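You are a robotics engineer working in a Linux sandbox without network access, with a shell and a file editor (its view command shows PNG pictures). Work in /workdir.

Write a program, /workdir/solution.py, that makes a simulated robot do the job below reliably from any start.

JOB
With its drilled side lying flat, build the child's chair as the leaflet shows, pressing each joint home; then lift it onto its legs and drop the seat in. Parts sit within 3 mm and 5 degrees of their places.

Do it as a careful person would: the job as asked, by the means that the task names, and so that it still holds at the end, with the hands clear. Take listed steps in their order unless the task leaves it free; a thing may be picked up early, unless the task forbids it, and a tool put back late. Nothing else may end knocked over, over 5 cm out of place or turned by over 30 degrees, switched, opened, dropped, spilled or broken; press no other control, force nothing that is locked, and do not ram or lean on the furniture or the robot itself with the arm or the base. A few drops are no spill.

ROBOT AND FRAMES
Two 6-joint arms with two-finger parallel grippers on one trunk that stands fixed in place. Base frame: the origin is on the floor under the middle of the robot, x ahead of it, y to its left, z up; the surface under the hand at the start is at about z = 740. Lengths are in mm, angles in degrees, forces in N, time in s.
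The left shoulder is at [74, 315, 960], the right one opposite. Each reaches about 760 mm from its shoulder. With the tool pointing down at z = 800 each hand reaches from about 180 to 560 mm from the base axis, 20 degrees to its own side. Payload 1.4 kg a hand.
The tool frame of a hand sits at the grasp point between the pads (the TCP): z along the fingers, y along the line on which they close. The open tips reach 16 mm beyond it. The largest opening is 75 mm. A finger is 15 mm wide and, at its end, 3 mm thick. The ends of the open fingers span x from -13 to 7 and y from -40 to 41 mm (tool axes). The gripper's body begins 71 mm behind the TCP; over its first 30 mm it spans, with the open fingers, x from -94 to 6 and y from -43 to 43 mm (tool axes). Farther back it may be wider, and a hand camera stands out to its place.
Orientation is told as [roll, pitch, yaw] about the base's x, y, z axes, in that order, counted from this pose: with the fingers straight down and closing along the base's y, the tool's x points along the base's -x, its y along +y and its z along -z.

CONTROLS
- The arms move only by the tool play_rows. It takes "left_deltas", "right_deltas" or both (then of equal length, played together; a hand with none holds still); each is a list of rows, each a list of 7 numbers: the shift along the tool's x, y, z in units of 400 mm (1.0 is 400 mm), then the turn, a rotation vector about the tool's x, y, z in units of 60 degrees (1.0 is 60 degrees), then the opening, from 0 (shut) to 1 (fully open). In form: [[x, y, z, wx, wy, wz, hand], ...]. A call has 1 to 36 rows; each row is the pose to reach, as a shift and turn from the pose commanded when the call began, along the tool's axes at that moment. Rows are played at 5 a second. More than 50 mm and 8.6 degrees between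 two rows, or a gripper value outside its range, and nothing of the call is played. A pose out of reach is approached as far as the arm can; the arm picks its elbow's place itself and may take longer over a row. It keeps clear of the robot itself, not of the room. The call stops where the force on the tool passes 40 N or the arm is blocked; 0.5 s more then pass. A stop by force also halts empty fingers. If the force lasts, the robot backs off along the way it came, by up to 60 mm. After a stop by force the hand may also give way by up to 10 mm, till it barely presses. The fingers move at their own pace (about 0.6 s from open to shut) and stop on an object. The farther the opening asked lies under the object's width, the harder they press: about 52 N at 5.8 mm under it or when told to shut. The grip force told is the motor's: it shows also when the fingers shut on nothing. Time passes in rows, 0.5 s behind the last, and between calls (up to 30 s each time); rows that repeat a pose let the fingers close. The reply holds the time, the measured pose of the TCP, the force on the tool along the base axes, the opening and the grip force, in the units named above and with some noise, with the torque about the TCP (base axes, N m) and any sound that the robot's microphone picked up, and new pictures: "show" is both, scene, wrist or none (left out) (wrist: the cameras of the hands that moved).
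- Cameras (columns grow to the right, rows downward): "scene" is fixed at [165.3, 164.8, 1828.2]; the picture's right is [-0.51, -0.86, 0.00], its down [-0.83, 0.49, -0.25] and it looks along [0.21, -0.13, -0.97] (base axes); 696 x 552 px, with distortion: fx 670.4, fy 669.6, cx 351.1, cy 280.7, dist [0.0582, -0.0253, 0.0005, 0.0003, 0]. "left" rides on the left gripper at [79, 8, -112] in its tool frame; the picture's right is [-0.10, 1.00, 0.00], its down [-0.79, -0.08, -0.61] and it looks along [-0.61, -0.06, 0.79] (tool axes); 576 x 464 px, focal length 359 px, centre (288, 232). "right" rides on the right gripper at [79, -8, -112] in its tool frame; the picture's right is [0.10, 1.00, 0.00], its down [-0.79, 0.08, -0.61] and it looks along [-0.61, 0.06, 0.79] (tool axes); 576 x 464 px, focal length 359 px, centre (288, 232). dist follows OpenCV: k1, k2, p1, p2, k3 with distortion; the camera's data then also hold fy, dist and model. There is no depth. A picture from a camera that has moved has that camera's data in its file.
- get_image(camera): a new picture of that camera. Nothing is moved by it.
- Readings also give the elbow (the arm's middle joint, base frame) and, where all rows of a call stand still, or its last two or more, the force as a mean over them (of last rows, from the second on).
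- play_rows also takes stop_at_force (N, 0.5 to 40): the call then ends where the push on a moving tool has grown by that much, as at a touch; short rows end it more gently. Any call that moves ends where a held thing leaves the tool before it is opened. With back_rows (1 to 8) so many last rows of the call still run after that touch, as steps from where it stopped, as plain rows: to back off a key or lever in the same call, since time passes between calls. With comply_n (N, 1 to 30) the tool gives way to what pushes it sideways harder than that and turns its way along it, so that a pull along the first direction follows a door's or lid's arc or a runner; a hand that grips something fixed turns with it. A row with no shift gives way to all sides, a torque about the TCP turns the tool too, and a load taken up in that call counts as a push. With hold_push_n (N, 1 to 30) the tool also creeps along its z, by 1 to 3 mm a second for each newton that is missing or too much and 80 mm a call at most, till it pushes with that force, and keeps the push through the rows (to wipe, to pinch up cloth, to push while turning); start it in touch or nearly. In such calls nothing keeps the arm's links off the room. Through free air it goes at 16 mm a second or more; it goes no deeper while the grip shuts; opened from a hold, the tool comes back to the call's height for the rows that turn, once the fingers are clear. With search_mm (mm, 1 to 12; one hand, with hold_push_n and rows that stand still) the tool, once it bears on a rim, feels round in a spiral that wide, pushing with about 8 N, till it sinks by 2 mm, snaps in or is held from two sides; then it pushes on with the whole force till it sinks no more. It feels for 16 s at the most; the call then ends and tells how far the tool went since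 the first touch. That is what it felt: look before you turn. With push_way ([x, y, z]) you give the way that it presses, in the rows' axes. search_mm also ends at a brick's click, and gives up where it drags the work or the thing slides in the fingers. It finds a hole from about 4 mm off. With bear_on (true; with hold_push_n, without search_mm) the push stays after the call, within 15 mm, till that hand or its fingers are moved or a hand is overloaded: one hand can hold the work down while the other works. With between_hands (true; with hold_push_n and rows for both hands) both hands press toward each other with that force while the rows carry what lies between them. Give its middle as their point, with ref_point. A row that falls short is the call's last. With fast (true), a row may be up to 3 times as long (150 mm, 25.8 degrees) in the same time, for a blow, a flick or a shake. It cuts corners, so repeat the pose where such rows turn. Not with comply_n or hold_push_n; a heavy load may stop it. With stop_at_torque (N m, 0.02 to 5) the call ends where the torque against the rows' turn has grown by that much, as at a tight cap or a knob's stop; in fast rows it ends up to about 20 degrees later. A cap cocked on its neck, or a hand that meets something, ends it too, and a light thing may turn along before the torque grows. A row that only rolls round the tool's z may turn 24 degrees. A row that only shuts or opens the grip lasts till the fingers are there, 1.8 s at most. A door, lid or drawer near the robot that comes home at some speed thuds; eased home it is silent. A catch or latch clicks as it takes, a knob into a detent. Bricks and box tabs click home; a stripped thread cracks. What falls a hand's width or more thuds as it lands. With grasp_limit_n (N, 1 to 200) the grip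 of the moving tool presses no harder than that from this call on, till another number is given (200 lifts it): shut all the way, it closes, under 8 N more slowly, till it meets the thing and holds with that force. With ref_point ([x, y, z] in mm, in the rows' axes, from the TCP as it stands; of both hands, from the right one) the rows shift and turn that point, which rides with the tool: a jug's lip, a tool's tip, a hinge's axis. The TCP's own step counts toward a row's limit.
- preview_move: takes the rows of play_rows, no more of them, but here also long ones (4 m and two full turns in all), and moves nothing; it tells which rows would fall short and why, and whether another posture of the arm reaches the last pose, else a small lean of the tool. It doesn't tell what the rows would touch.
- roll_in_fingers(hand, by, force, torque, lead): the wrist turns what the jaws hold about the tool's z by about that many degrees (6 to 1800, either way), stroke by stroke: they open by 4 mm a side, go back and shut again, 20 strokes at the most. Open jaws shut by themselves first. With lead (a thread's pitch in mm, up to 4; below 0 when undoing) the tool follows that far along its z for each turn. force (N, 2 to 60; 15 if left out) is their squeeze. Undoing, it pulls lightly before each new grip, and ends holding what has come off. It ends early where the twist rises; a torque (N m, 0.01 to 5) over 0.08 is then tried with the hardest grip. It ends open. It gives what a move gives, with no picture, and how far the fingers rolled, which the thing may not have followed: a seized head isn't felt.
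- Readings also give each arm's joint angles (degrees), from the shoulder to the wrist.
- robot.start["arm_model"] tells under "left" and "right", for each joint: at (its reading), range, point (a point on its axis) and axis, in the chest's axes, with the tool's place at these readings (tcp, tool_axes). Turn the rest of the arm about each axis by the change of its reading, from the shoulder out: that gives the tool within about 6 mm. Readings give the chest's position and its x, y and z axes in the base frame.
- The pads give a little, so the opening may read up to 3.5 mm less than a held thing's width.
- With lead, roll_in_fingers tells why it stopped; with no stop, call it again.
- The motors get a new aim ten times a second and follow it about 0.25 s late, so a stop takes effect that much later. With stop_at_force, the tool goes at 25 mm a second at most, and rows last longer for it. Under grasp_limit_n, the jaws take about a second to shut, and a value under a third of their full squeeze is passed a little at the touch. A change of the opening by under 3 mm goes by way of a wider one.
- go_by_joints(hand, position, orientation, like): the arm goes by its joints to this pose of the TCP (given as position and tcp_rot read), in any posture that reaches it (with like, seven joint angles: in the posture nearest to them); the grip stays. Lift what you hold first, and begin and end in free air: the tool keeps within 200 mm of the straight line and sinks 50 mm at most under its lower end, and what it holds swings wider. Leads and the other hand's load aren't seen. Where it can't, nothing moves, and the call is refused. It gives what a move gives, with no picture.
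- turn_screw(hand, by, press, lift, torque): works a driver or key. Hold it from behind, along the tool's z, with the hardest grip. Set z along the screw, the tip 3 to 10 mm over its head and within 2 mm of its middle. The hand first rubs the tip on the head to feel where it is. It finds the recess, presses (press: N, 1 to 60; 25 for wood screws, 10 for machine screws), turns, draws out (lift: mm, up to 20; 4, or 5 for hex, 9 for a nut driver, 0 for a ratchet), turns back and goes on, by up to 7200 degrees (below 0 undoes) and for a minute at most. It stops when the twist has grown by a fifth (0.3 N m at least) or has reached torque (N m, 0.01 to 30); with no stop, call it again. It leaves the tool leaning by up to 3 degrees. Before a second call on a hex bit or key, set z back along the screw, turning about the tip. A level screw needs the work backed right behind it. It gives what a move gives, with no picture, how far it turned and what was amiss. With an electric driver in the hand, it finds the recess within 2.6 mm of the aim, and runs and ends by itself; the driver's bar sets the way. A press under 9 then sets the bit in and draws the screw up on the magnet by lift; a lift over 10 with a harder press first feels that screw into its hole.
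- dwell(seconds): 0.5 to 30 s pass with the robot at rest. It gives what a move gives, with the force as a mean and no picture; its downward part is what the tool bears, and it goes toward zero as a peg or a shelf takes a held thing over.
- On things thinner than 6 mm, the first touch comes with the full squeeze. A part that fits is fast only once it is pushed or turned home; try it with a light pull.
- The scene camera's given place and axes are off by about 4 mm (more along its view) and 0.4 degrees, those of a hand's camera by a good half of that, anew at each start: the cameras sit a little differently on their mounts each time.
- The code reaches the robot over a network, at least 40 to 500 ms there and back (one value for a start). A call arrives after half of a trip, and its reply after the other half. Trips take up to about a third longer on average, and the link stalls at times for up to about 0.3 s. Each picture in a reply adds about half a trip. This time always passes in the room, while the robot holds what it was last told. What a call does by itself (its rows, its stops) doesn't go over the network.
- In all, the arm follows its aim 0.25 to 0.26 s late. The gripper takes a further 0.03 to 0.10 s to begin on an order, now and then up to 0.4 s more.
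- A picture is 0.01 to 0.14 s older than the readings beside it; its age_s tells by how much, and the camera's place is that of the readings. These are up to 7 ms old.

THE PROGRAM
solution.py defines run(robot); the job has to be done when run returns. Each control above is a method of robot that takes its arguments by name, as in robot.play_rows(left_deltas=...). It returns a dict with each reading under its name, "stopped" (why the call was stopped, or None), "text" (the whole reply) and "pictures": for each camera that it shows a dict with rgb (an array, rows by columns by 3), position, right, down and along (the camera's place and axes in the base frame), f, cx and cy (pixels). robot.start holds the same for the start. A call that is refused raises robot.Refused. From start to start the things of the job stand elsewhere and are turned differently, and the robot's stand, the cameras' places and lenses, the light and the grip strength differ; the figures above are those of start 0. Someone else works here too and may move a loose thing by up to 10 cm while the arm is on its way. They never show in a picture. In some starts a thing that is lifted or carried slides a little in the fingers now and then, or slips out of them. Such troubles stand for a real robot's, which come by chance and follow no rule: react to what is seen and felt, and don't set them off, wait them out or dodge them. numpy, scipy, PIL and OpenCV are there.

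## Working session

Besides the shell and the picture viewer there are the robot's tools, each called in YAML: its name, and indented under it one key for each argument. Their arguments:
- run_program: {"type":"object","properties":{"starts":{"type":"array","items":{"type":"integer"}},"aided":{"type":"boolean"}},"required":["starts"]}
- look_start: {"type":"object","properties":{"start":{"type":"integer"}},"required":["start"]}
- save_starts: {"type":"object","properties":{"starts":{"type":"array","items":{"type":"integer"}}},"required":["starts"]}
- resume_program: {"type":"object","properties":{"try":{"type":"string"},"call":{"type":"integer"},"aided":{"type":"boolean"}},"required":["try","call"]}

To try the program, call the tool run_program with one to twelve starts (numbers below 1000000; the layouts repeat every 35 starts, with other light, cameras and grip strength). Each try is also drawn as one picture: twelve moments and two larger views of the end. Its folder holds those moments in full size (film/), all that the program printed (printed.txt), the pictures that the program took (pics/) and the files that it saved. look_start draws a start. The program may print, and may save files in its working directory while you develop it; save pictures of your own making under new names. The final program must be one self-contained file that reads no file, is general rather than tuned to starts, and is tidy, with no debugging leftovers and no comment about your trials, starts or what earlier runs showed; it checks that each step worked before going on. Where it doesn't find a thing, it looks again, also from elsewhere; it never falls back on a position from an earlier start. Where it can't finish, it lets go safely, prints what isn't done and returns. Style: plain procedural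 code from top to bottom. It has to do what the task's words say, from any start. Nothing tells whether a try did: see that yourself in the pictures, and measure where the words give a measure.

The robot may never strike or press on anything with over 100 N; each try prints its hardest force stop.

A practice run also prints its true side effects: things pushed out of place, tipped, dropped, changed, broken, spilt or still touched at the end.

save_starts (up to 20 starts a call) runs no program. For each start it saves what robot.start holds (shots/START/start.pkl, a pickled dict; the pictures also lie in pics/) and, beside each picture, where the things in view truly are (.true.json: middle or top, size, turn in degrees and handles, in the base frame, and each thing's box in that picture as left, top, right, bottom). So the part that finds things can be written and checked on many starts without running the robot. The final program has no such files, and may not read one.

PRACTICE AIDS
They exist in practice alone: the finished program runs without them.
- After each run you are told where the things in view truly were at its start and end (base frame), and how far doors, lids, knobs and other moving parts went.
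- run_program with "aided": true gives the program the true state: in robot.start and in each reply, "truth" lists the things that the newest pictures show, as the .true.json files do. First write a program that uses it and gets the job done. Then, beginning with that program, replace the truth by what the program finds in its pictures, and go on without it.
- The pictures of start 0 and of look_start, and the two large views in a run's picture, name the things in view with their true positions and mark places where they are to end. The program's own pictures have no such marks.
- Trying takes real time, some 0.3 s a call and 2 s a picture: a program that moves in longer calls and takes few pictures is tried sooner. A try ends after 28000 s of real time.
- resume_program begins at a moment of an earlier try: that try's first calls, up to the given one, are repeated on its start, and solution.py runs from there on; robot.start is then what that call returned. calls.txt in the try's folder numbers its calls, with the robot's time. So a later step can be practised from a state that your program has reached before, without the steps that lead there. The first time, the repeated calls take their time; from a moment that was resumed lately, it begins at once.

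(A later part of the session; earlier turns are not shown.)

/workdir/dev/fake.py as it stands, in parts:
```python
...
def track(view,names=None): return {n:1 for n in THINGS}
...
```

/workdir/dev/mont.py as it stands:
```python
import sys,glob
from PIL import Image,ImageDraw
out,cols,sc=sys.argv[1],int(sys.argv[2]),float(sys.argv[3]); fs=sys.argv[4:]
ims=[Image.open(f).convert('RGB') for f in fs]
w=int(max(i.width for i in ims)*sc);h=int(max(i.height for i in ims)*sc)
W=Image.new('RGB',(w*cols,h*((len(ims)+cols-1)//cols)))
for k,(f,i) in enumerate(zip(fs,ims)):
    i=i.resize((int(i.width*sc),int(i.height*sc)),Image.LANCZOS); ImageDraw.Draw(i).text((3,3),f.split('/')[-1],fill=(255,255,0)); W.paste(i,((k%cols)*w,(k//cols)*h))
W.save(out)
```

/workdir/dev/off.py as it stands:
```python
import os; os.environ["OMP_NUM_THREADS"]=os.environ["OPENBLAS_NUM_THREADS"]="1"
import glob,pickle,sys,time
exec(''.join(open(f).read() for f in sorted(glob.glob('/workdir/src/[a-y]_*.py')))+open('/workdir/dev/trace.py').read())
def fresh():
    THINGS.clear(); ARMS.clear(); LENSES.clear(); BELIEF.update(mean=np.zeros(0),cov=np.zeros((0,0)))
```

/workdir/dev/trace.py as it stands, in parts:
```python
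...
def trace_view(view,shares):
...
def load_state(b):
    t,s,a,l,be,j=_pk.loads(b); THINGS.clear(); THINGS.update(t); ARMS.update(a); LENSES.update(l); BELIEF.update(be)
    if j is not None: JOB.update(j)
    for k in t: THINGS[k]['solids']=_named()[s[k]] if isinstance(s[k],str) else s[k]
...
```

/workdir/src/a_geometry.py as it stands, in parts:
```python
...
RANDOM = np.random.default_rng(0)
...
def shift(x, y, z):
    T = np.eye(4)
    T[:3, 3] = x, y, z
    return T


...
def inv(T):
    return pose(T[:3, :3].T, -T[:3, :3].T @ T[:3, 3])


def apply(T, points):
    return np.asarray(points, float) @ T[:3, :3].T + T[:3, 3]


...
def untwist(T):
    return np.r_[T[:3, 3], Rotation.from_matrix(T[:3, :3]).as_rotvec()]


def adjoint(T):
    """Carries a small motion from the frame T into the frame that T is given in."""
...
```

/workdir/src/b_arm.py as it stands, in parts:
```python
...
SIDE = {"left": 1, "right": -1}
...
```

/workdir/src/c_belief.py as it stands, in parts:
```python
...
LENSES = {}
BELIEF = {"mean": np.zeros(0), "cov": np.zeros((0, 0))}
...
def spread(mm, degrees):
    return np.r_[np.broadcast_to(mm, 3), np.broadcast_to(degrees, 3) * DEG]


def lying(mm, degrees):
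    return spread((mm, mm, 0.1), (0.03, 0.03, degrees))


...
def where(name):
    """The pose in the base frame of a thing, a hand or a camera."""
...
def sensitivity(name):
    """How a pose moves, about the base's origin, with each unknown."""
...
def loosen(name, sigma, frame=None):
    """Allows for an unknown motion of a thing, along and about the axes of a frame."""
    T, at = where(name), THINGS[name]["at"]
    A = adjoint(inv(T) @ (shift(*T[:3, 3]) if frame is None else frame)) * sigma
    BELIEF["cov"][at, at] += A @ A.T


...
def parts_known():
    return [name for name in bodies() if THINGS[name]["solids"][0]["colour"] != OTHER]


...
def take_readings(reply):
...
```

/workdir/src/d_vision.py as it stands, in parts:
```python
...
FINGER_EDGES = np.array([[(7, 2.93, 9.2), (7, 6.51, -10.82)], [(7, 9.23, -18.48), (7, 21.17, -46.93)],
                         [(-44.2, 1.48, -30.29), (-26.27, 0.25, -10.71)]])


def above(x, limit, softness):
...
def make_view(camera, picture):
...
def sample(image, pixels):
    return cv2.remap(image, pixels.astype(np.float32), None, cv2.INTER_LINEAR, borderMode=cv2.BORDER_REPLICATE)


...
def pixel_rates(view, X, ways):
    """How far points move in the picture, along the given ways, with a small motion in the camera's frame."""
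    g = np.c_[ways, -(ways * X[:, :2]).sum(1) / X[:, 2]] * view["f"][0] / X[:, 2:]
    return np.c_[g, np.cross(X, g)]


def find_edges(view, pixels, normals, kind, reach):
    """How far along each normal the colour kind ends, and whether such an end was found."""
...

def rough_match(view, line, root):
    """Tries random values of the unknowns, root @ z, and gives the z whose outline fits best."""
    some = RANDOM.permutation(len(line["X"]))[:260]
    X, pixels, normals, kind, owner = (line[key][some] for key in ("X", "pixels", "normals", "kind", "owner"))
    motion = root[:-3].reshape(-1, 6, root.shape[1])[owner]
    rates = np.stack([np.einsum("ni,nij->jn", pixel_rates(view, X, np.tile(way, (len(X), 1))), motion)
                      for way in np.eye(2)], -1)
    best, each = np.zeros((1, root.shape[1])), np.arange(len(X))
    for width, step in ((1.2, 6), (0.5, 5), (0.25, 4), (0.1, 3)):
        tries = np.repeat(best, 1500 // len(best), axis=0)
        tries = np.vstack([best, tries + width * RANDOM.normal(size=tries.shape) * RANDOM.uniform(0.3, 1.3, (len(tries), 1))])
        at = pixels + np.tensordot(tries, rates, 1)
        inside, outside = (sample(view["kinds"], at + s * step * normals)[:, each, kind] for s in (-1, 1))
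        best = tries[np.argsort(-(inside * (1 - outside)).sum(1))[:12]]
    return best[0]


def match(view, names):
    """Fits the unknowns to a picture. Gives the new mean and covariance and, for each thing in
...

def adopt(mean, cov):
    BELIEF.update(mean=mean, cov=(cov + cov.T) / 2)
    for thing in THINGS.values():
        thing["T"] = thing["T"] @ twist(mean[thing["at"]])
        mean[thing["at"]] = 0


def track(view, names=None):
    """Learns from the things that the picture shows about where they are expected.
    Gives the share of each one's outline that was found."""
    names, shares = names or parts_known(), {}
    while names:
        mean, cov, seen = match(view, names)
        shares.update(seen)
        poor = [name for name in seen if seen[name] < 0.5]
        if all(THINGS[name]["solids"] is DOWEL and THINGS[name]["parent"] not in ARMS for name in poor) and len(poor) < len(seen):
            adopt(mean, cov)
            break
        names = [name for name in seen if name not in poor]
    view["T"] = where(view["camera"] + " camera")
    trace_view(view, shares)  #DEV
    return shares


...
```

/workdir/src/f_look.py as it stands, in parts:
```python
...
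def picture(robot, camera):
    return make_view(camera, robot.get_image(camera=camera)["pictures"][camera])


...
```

View /workdir/v/m.png

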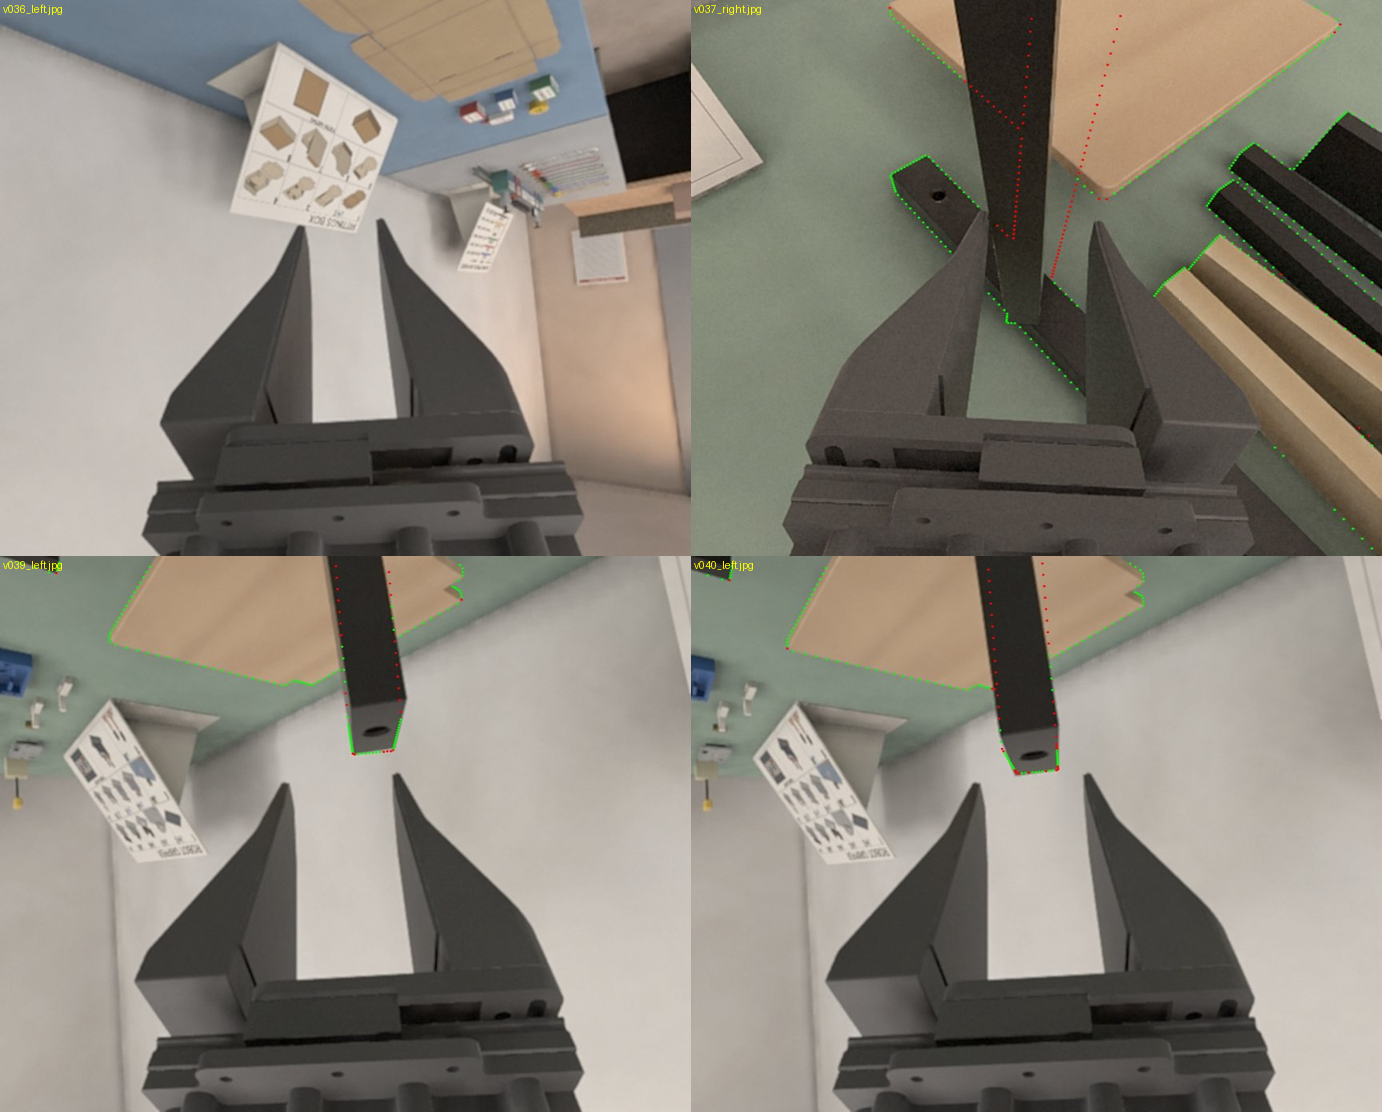

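```bash
cd /workdir; ls runs/020_start0/film runs/020_start0/pics | tr '\n' ' '; sed -n '/^\[1[0-3][0-9]s/p' runs/020_start0/notes.txt | grep -v -E "view| ease" | cut -c1-220; python3 - <<'F'
import cv2,glob
fs=sorted(glob.glob('/workdir/runs/020_start0/film/*.png'))[-2:]
import numpy as np
ims=[cv2.resize(cv2.imread(f)[60:330,220:520],None,fx=2.5,fy=2.5,interpolation=cv2.INTER_CUBIC) for f in fs]
im=np.hstack(ims); cv2.imwrite('/workdir/v/m.png',(255*(im/255)**.6).astype('u1'))
F
python3 dev/mont.py v/m2.png 3 0.6 runs/020_start0/v02[78]*.jpg runs/020_start0/v035*.jpg
```

```text
runs/020_start0/film: 00_0s.png 01_6s.png 02_20s.png 03_30s.png 04_67s.png 05_81s.png 06_100s.png 07_113s.png 08_128s.png 09_147s.png 10_176s.png 11_204s.png  runs/020_start0/pics: 000_left.json 000_left.png 000_right.json 000_right.png 000_scene.json 000_scene.png 001_left.json 001_left.png 001_right.json 001_right.png 001_scene.json 001_scene.png 002_left.json 002_left.png 002_right.json 002_right.png 002_scene.json 002_scene.png 003_left.json 003_left.png 003_right.json 003_right.png 003_scene.json 003_scene.png 004_left.json 004_left.png 004_right.json 004_right.png 004_scene.json 004_scene.png 005_left.json 005_left.png 005_right.json 005_right.png 005_scene.json 005_scene.png 006_left.json 006_left.png 006_right.json 006_right.png 006_scene.json 006_scene.png 007_left.json 007_left.png 007_right.json 007_right.png 007_scene.json 007_scene.png 008_left.json 008_left.png 008_right.json 008_right.png 008_scene.json 008_scene.png 011_right.json 011_right.png 012_right.json 012_right.png 016_right.json 016_right.png 019_right.json 019_right.png 024_right.json 024_right.png 028_left.json 028_left.png 029_left.json 029_left.png 033_left.json 033_left.png 035_left.json 035_left.png 036_left.json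 036_left.png 045_left.json 045_left.png 048_right.json 048_right.png 050_right.json 050_right.png 053_right.json 053_right.png 057_right.json 057_right.png 058_left.json 058_left.png 059_right.json 059_right.png 060_left.json 060_left.png 066_right.json 066_right.png 067_left.json 067_left.png 071_left.json 071_left.png 072_left.json 072_left.png [111s c25] grasped dowel 0 6.5 |dowel 0 T[449, 281, 765] y-90 t0 d[ 0.9  0.3 -0.1]
[113s c26] lifted |dowel 0 T[447, 281, 805] y-90 t1 d[ 0.5 -0.3  0.2] [444.94 280.71 830.22] [-0.1  0.  -2.4] (array([ 7.77,  0.61, 23.6 ]), np.float64(0.01417176))
[118s c27] look [ 3.62  3.36 38.79] [0.77 0.52 0.58] 1.0 1.0 |dowel 0 T[467, -99, 803] y-134 t1 d[ 0.5 -1.  -0.2] |lower T[378, -6, 749] y-90 t0 d[ 0.7 -1.6  0. ]
[120s c28] look [-0.54  0.64 19.88] [0.64 0.45 0.51] 1.0 1.0 |dowel 0 T[464, -102, 784] y-135 t1 d[-0.3 -0.6 -0.1] |lower T[378, -6, 749] y-90 t0 d[ 0.7 -1.6 -0. ]
[123s c29] entered [ 1.33 -1.6  12.39] |dowel 0 T[465, -104, 777] y-135 t1 d[ 0.4 -0.6 -0.6]
[126s c30] entered [ 1.86 -2.64 11.4 ] |dowel 0 T[466, -105, 776] y-135 t2 d[-0.2 -0.5 -0.6]
[128s c31] entered [ 2.21 -2.17  0.15] |dowel 0 T[467, -104, 764] y-135 t1 d[-0.8 -1.2  0.1]
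[130s c32] press 8 [ 1.15 -1.36  8.83] [ 463.81 -102.14  786.37]
[136s c35] placed 1.0 |dowel 0 T[467, -105, 764] y-135 t0 d[ 0.1 -0.6  0.1] |lower T[382, -9, 749] y-90 t0 d[-0.2 -0.7  0. ]
[136s c35] plan rail 4 right 1.03 [ 0.91  0.   -0.42] [  0.   0. -30.] [ 48.  55.  89.  40.  63. -81.] [-26.  20. 138.  -3. -12. -23.]
```

View /workdir/v/m.png

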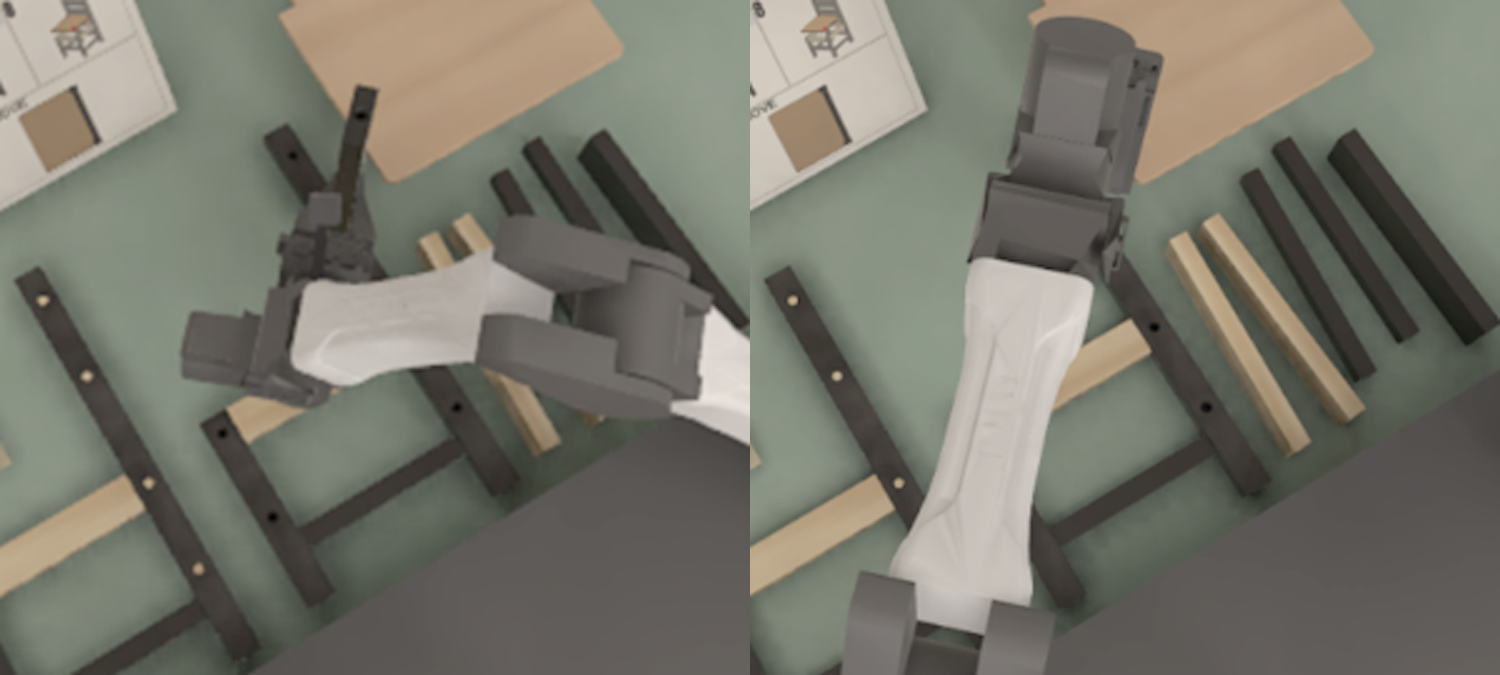

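View /workdir/v/m2.png

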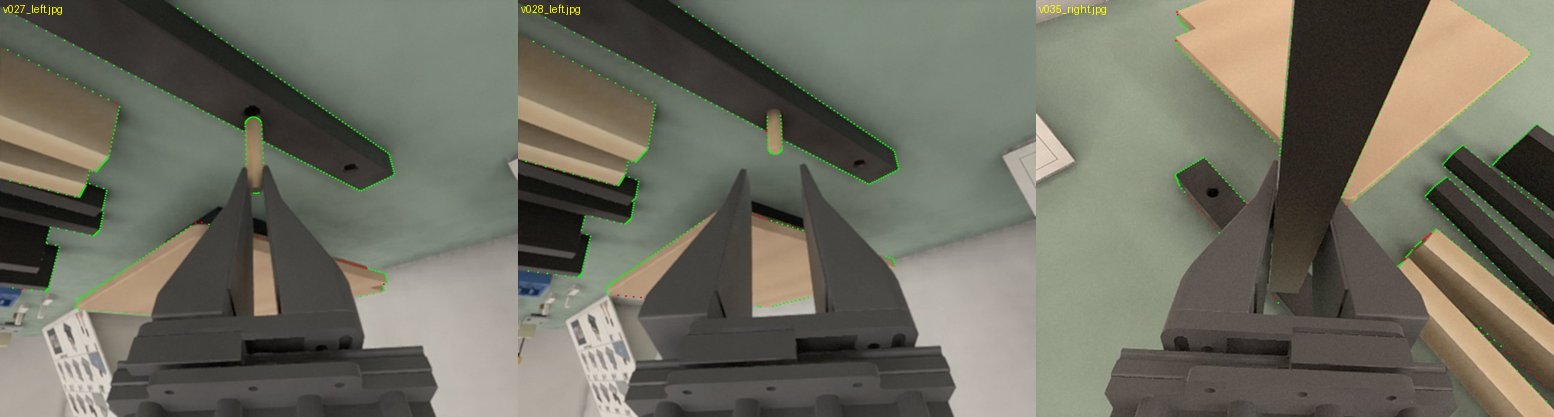

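```bash
cd /workdir; cat > /tmp/b.py <<'F'
exec(open('/workdir/dev/off.py').read())
os.makedirs('/tmp/t5',exist_ok=True); os.chdir('/tmp/t5')
R='/workdir/runs/020_start0/'
start,log=pickle.load(open(R+'log.pkl','rb'))
import json
for c,f,cam in ((51,'066_right','right'),(55,'071_left','left'),(56,'072_left','left')):
    load_state(open(R+'state0052.pkl','rb').read())
    take_readings(log[c-1][2])
    p=json.load(open(R+'pics/'+f+'.json')); p['rgb']=cv2.imread(R+'pics/'+f+'.png')[...,::-1]
    T0=where('rail 4')@shift(0,0,-110)
    loosen('rail 4',spread(.5,(4,4,5)),T0)
    print(track(make_view(cam,p)))
    print(untwist(inv(T0)@where('rail 4')@shift(0,0,-110))/spread(1,1), where('lower')[:3,3])
for c in range(48,52): print(log[c][2]['right_position'],log[c][2]['right_tcp_rot'],log[c][2]['right_finger_gap'],log[c][2]['time'])
F
python3 /tmp/b.py; python3 dev/mont.py v/m.png 3 0.6 /tmp/t5/v00[123]*.jpg
```

```text
{'seat': np.float64(0.9295774647887324), 'lower': np.float64(0.9850746268656716), 'rail 4': np.float64(1.0), 'rail 5': np.float64(1.0), 'rail 0': np.float64(0.9090909090909091), 'rail 1': np.float64(1.0), 'rail 2': np.float64(0.9767441860465116), 'rail 3': np.float64(1.0)}
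[ 0.53  0.03  0.73 -4.43 -4.22 -0.21] [382.45  -9.97 749.01]
{'seat': np.float64(0.9726027397260274), 'rail 4': np.float64(0.7068965517241379), 'rail 5': np.float64(0.875)}
[ 0.1   0.23  1.23 -4.15 -3.36 -1.6 ] [382.44  -9.94 749.05]
{'seat': np.float64(0.8857142857142857), 'rail 4': np.float64(0.47619047619047616), 'rail 5': np.float64(0.875)}
[-0.01 -0.01 -0.   -0.    0.    0.01] [382.32 -10.01 749.  ]
[460.0, -105.2, 837.3] [-7.1, 64.4, 128.1] 17.3 181.0
[459.8, -105.2, 837.2] [-7.0, 64.4, 128.2] 35.5 182.2
[428.2, -74.6, 859.3] [-6.7, 64.4, 128.5] 35.5 184.4Traceback (most recent call last):
  File "/tmp/b.py", line 14, in <module>
    for c in range(48,52): print(log[c][2]['right_position'],log[c][2]['right_tcp_rot'],log[c][2]['right_finger_gap'],log[c][2]['time'])
                                 ~~~~~~~~~^^^^^^^^^^^^^^^^^^
KeyError: 'right_position'
```

View /workdir/v/m.png

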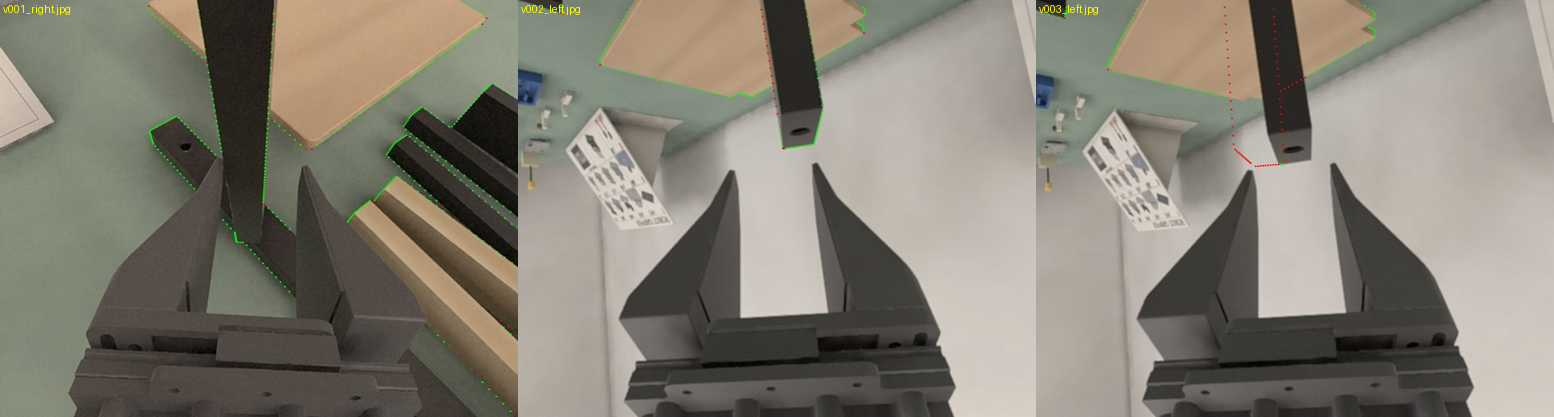

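```bash
cd /workdir; cat > dev/pic.py <<'F'
exec(open('/workdir/dev/off.py').read())
import json
os.makedirs('/tmp/t5',exist_ok=True); os.chdir('/tmp/t5')
def pic(R,f):
    p=json.load(open(f'/workdir/runs/{R}/pics/{f}.json')); p['rgb']=cv2.imread(f'/workdir/runs/{R}/pics/{f}.png')[...,::-1]; return make_view(f.split('_')[1],p)
def state(R,n,c=None):
    load_state(open(f'/workdir/runs/{R}/state{n:04d}.pkl','rb').read())
    if c: take_readings(pickle.load(open(f'/workdir/runs/{R}/log.pkl','rb'))[1][c-1][2])
F
cat > /tmp/b.py <<'F'
exec(open('/workdir/dev/pic.py').read())
R='020_start0'
_o=outline
def outline(v,n):
    if SHOW: print('   ',untwist(inv(T0)@where('rail 4')@shift(0,0,-110))/spread(1,1))
    return _o(v,n)
for c,f in ((55,'071_left'),(56,'072_left'),(56,'072_left')):
    state(R,52,c)
    T0=where('rail 4')@shift(0,0,-110)
    loosen('rail 4',spread(.5,(4,4,5)),T0); v=pic(R,f); SHOW=1
    m,cv,sh=match(v,parts_known()); SHOW=0; adopt(m,cv); trace_view(v,sh); print(sh)
F
python3 /tmp/b.py; ls runs/020_start24/pics | tail -8; python3 - <<'F'
import cv2,glob,numpy as np
f=sorted(glob.glob('/workdir/runs/020_start7/pics/*right.png'))[-3:]; print(f)
ims=[cv2.resize(cv2.imread(sorted(glob.glob(f'/workdir/runs/020_start{s}/v*right.jpg'))[-3])[:330],None,fx=1.8,fy=1.8) for s in (7,24)]
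cv2.imwrite('/workdir/v/m2.png',np.vstack(ims))
F
python3 dev/mont.py v/m.png 3 0.6 /tmp/t5/v00[123]_left.jpg
```

```text
    [-0. -0. -0.  0.  0.  0.]
    [ 0.75  1.8   2.57 -5.46 -7.65  5.54]
    [-0.08 -0.05  0.81 -4.35 -4.25 -0.53]
    [ 0.05  0.33  0.81 -4.19 -2.92 -1.21]
{'seat': np.float64(0.972972972972973), 'rail 4': np.float64(0.7241379310344828), 'rail 5': np.float64(0.875)}
    [-0. -0. -0.  0.  0.  0.]
    [ 0.14  1.69  0.89 -5.02 -8.66 -3.24]
    [-0.42 -0.28  1.33 -4.32 -9.23 -3.65]
    [-0.34 -0.23  1.59 -4.33 -9.5  -2.03]
{'seat': np.float64(0.9722222222222222), 'rail 4': np.float64(0.5571428571428572), 'rail 5': np.float64(0.875)}
    [-0. -0. -0.  0.  0.  0.]
    [ 0.15 -0.08  0.01 -4.5  -4.13 -0.76]
    [-0.18 -0.11  1.31 -4.3  -4.01 -1.61]
    [-0.08 -0.15  1.73 -4.31 -3.77 -1.59]
{'seat': np.float64(0.972972972972973), 'rail 4': np.float64(0.8648648648648649), 'rail 5': np.float64(0.875)}
106_left.json
106_left.png
107_right.json
107_right.png
109_right.json
109_right.png
110_right.json
110_right.png
['/workdir/runs/020_start7/pics/096_right.png', '/workdir/runs/020_start7/pics/097_right.png', '/workdir/runs/020_start7/pics/098_right.png']
```

View /workdir/v/m2.png

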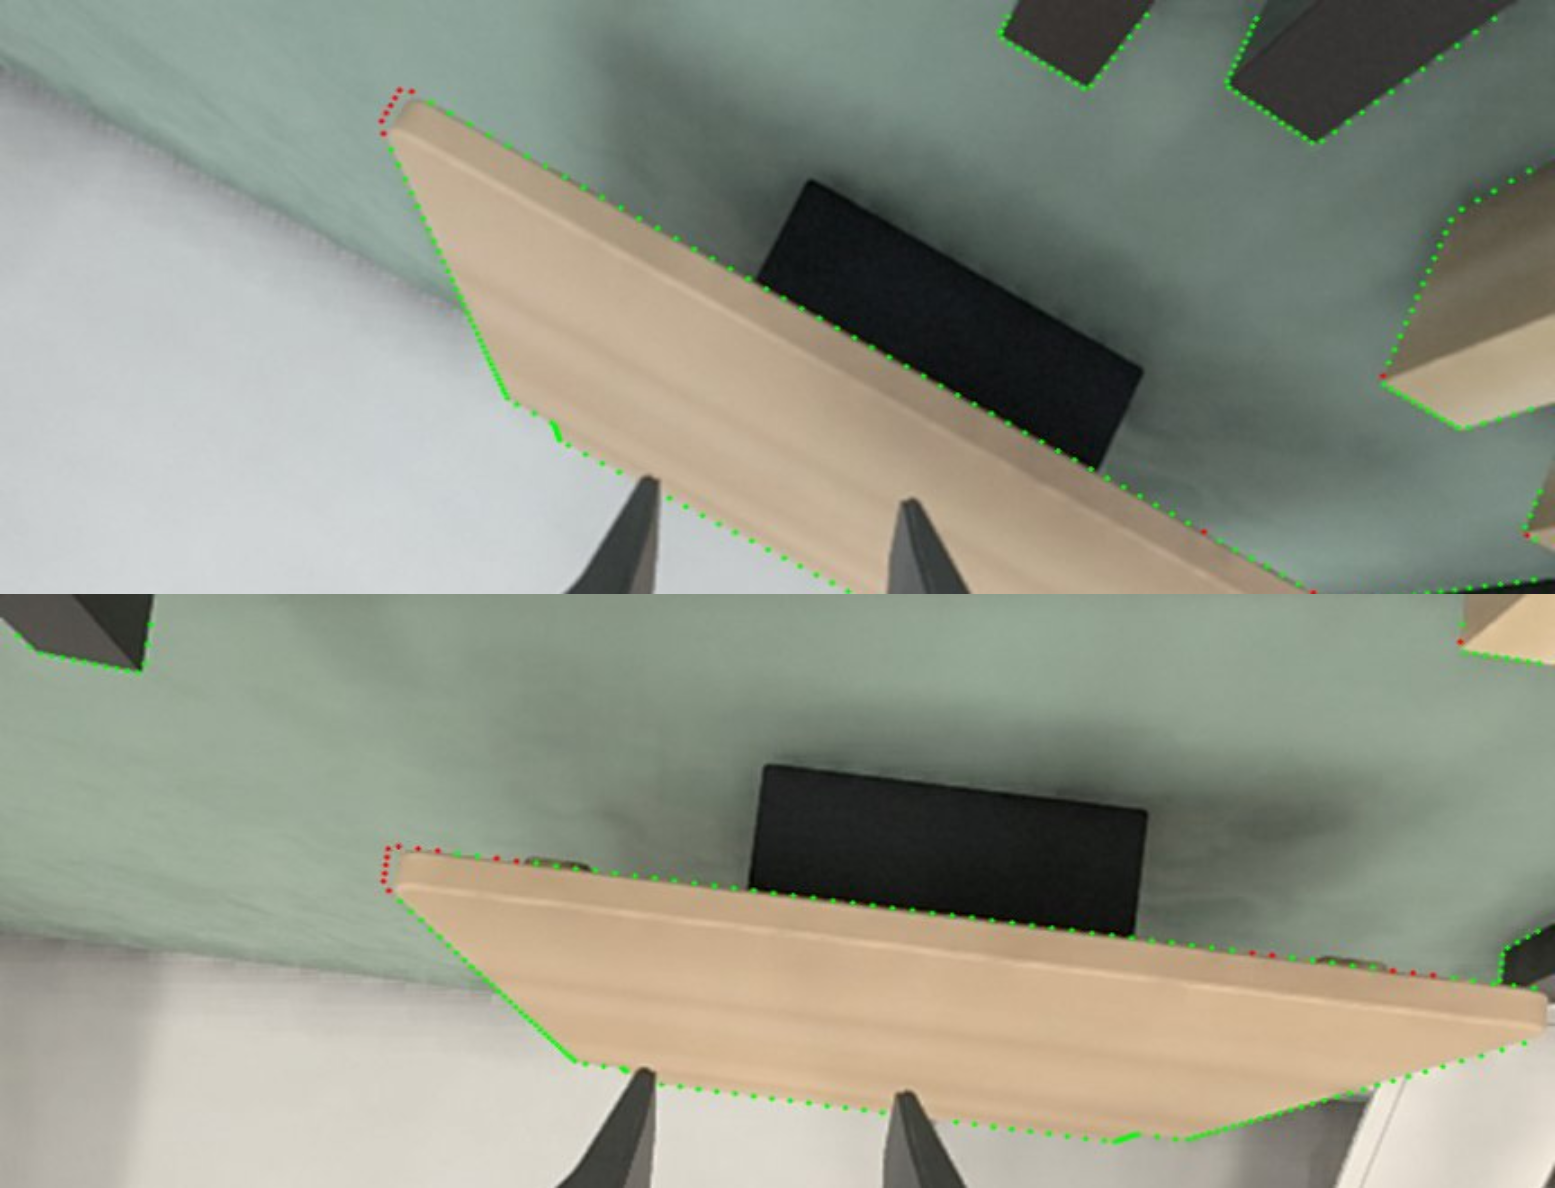

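```bash
cd /workdir; cat > /tmp/b.py <<'F'
exec(open('/workdir/dev/pic.py').read())
state('020_start24',86); v=pic('020_start24','107_right')
def bp(px,z):
    px=(np.array(px)+.5)/2.7-.5; r=v['T'][:3,:3]@np.r_[(px-v['centre'])/v['f'],1]; e=v['T'][:3,3]
    return apply(inv(where('seat')),e+r*(z-e[2])/r[2])
print(v['T'][:3,3],where('seat')[:3,3])
for p in ((765,765),(1148,811)): print('block',bp(p,740))
for p in ((526,856),(590,863),(1316,955),(1386,964)): print('cleat',bp(p,786))
F
python3 /tmp/b.py
python3 - <<'F'
import sys; sys.path.insert(0,'/workdir/dev'); from sub import sub
s=open('/workdir/src/d_vision.py').read()
a=s.index('def rough_match'); b=s.index('def adopt')
open('/tmp/old_match.py','w').write(s[a:b])
s=s[:a]+'''def rough_match(view, line, root, unsure, stages):
    """Tries random changes of the unknowns, root @ z, and gives the z whose outline fits best."""
    some = np.argsort(RANDOM.random(len(unsure)) / np.minimum(unsure, 5) ** 2)[:220]
    X, pixels, normals, kind, owner, weight = (line[key][some] for key in ("X", "pixels", "normals", "kind", "owner", "weight"))
    motion = root[:-3].reshape(-1, 6, root.shape[1])[owner]
    rates = np.stack([np.einsum("ni,nij->jn", pixel_rates(view, X, np.tile(way, (len(X), 1))), motion)
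                      for way in np.eye(2)], -1)
    best, each = np.zeros((1, root.shape[1])), np.arange(len(X))
    for width, step in stages:
        tries = np.repeat(best, 1500 // len(best), axis=0)
        tries = np.vstack([best, tries + width * RANDOM.normal(size=tries.shape) * RANDOM.uniform(0.2, 1.3, (len(tries), 1))])
        at = pixels + np.tensordot(tries, rates, 1)
        inside, outside = (sample(view["kinds"], at + s * step * normals)[:, each, kind] for s in (-1, 1))
        best = tries[np.argsort(-(inside * (1 - outside)) @ weight)[:12]]
    return best[0]


def match(view, names):
    """Fits the unknowns to a picture. Gives the new mean and covariance, for each thing in sight the
    share of its outline that was found, and whether chance had a part. The belief is left as it was."""
    prior, cov = BELIEF["mean"].copy(), BELIEF["cov"]
    camera, lens = view["camera"] + " camera", LENSES[view["camera"]]["at"]
    result, rough = (prior, cov, {}), False
    for round_ in range(9):
        line = outline(view, names)
        n = len(line["X"])
        if n < 6:
            break
        into, own = adjoint(inv(where(camera))), sensitivity(camera)
        G = np.vstack([into @ (sensitivity(name) - own) for name in names] + [np.eye(len(prior))[lens]])
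        S = G @ cov @ G.T
        A = np.zeros((n, len(G)))
        A[np.arange(n)[:, None], 6 * line["owner"][:, None] + np.arange(6)] = pixel_rates(view, line["X"], line["normals"])
        A[:, -3:] = np.c_[((line["pixels"] - view["centre"]) * line["normals"]).sum(1), line["kind"] == 1, line["kind"] > 1]
        unsure = np.sqrt(((A @ S) * A).sum(1))
        if round_ == 0:
            reach, rough = int(np.clip(3 * np.percentile(unsure, 98) + 2, 4, 14)), np.percentile(unsure, 98) > 5
        if rough and round_ < 2:
            values, vectors = np.linalg.eigh(S)
            values, vectors = values[values > 1e-11], vectors[:, values > 1e-11]
            z = rough_match(view, line, vectors * np.sqrt(values), unsure, SEARCH_STAGES[round_])
            BELIEF["mean"] = BELIEF["mean"] + cov @ G.T @ (vectors / np.sqrt(values)) @ z
            continue
        offsets, found = find_edges(view, line["pixels"], line["normals"], line["kind"], reach)
        offsets -= A[:, -2:] @ BELIEF["mean"][lens][1:]
        misfit, total = offsets, offsets + A @ G @ (BELIEF["mean"] - prior)
        noise = np.hypot(0.45, 0.15 * view["f"][0] / line["X"][:, 2])
        for k in range(8):
            w = found * line["weight"] / noise ** 2 / (1 + (misfit / np.maximum(reach / 1.5 ** k, 1.5 * noise)) ** 2) ** 2
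            H = A.T @ (A * w[:, None])
            gain = np.linalg.inv(np.eye(len(S)) + H @ S)
            pull = gain @ (A.T @ (w * total))
            misfit = total - A @ S @ pull
        BELIEF["mean"] = prior + cov @ G.T @ pull
        hits = found & (np.abs(misfit) < 2.5 * noise)
        result = (BELIEF["mean"], cov - cov @ G.T @ gain @ H @ G @ cov,
                  {name: hits[line["owner"] == k].mean() for k, name in enumerate(names) if (line["owner"] == k).sum() >= 6})
        moved = np.percentile(np.abs(offsets - misfit), 98)
        if reach <= 4 and moved < 2:
            break
        reach = int(np.clip(2 * moved, max(reach // 2, 3), reach))
    BELIEF["mean"] = prior
    return *result, rough


def best_match(view, names):
    """Tries again where a fit that hangs on chance leaves something unexplained."""
    fits = [match(view, names)]
    while len(fits) < 3 and fits[-1][3] and min(fits[-1][2].values(), default=1) < 0.75:
        fits.append(match(view, names))
    return max(fits, key=lambda fit: sum(share - 0.5 for share in fit[2].values()))[:3]


'''+s[b:]
s=s.replace("mean, cov, seen = match(view, names)","mean, cov, seen = best_match(view, names)")
s=s.replace('''(-26.27, 0.25, -10.71)]])
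''','''(-26.27, 0.25, -10.71)]])
SEARCH_STAGES = (((1.3, 7), (0.5, 5)), ((0.6, 5), (0.25, 4), (0.1, 3)))
''')
open('/workdir/src/d_vision.py','w').write(s)
F
cat > /tmp/c.py <<'F'
exec(open('/workdir/dev/pic.py').read())
R='020_start0'
for c,f in ((51,'066_right'),(55,'071_left'),(56,'072_left')):
  for i in range(5):
    state(R,52,c); loosen('lower',lying(3,1))
    T0=where('rail 4')@shift(0,0,-110)
    loosen('rail 4',spread(.5,(3.5,3.5,3)),T0); v=pic(R,f); t=time.time()
    sh=track(v); print(untwist(inv(T0)@where('rail 4')@shift(0,0,-110))/spread(1,1),apply(where('rail 4'),(0,0,110)),round(sh['rail 4'],2),round(time.time()-t,2))
F
python3 /tmp/c.py
```

```text
[ 256.64 -312.9   877.56] [ 576.3  -282.98  809.02]
block [-1579.88   -22.61   -69.73]
block [-1631.33  -539.41   -69.81]
cleat [-712.49   62.58  -23.33]
cleat [-715.05   37.03  -23.33]
cleat [-722.67 -261.78  -23.37]
cleat [-723.18 -290.76  -23.37]
[ 0.54  0.03  0.74 -4.42 -4.23 -0.21] [468.42 -82.89 977.47] 1.0 1.06
[ 0.54  0.04  0.71 -4.44 -4.09 -0.3 ] [468.88 -83.23 977.48] 1.0 0.91
[ 0.54  0.02  0.73 -4.44 -4.18 -0.23] [468.59 -83.01 977.48] 1.0 0.59
[ 0.54  0.03  0.73 -4.43 -4.22 -0.21] [468.45 -82.91 977.47] 1.0 0.9
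[ 0.55  0.03  0.72 -4.44 -4.15 -0.25] [468.66 -83.07 977.48] 1.0 1.0
[ 0.41  4.    0.5  -3.22 -2.46 -0.96] [472.73 -88.05 977.94] 0.83 0.89
[ 0.41  3.99  0.5  -3.22 -2.47 -0.96] [472.72 -88.04 977.94] 0.83 0.81
[ 0.41  3.99  0.5  -3.22 -2.47 -0.96] [472.72 -88.04 977.94] 0.83 0.49
[ 0.42  4.    0.5  -3.22 -2.47 -0.97] [472.72 -88.05 977.94] 0.83 0.62
[ 0.41  4.    0.5  -3.22 -2.47 -0.96] [472.72 -88.04 977.94] 0.82 0.75
[-0.17  0.17  1.73 -4.24 -3.77 -1.53] [468.99 -84.07 978.65] 0.86 1.62
[-0.11  0.17  1.74 -4.23 -3.77 -1.53] [469.03 -84.11 978.65] 0.92 0.74
[-0.18  0.17  1.73 -4.24 -3.77 -1.54] [468.99 -84.06 978.64] 0.86 0.82
[-0.18  0.17  1.73 -4.24 -3.77 -1.53] [468.99 -84.07 978.65] 0.86 2.25
[-0.1   0.17  1.74 -4.23 -3.77 -1.53] [469.02 -84.11 978.66] 0.92 2.03
```

```bash
cd /workdir; sed -i 's/(np.array(px)+.5)/(np.array(px)-(0,594)+.5)/' /tmp/b.py; python3 /tmp/b.py; python3 - <<'F'
import cv2,numpy as np
im=cv2.imread('/workdir/runs/019_start5/v126_right.jpg')[290:480,100:800]
cv2.imwrite('/workdir/v/m.png',cv2.resize(im,None,fx=2.2,fy=2.2,interpolation=cv2.INTER_CUBIC))
F
cat > /tmp/d.py <<'F'
exec(open('/workdir/dev/off.py').read())
for R in sorted(glob.glob('/workdir/runs/01[1-9]*/log.pkl')):
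    try: start,log=pickle.load(open(R,'rb'))
    except Exception as e: continue
    for i,(k,kw,r) in enumerate(log):
        if k!='play_rows': continue
        for h in SIDE:
            if h+'_deltas' in kw and (r['stopped'] or np.linalg.norm(r[h+'_force'])>17):
                d=np.array(kw[h+'_deltas']); print(R[14:26],i,h,len(d),'last',(np.linalg.norm(d[-1,:3])*400).round(),(np.linalg.norm(d[-1,3:6])*60).round(1),r[h+'_force'],r[h+'_ft_torque'],str(r['stopped'])[:70])
F
python3 /tmp/d.py | tail -30
```

```text
[ 256.64 -312.9   877.56] [ 576.3  -282.98  809.02]
block [-47.91 -54.27 -69.05]
block [-48.63  55.05 -69.03]
cleat [ -77.95 -108.72  -23.06]
cleat [-78.62 -92.2  -23.06]
cleat [-77.8   91.73 -23.04]
cleat [-77.63 109.4  -23.04]
014_start0/l 0 left 12 last 85.0 18.6 [0.0, 0.3, 22.4] [-0.03, 0.07, 0.0] None
014_start0/l 4 left 14 last 118.0 26.5 [0.3, -0.4, 31.2] [-0.09, -0.16, -0.01] None
014_start0/l 8 left 15 last 136.0 31.1 [-0.7, -0.6, 5.5] [0.15, 0.04, 0.02] stopped in row 13 (left hand): the arm was blocked; the commanded pose
014_start0/l 18 left 11 last 68.0 14.8 [-0.7, 0.6, 20.8] [0.04, 0.04, 0.0] None
014_start0/l 20 left 14 last 108.0 24.5 [0.7, -0.7, 30.6] [-0.04, 0.0, -0.04] None
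015_start0/l 7 left 11 last 69.0 14.9 [-0.9, 1.1, 18.4] [-0.04, 0.13, -0.01] None
015_start0/l 37 right 12 last 71.0 15.5 [-0.6, 0.5, 18.8] [0.05, -0.12, -0.02] None
015_start0/l 64 right 12 last 88.0 18.4 [0.0, -0.3, 18.8] [0.07, -0.03, -0.01] None
015_start0/l 94 left 13 last 96.0 19.7 [0.5, 0.1, 18.1] [-0.12, 0.02, -0.1] None
017_start0/l 40 left 12 last 74.0 16.0 [-1.4, 0.5, 19.8] [-0.08, 0.03, 0.03] None
019_start16/ 291 right 13 last 126.0 23.3 [-0.7, -0.9, 18.7] [0.27, -0.22, 0.59] None
019_start16/ 293 right 16 last 171.0 32.5 [1.5, 1.1, 2.7] [0.06, -0.03, 0.11] stopped in row 16 (right hand): the arm was blocked; the commanded pos
```

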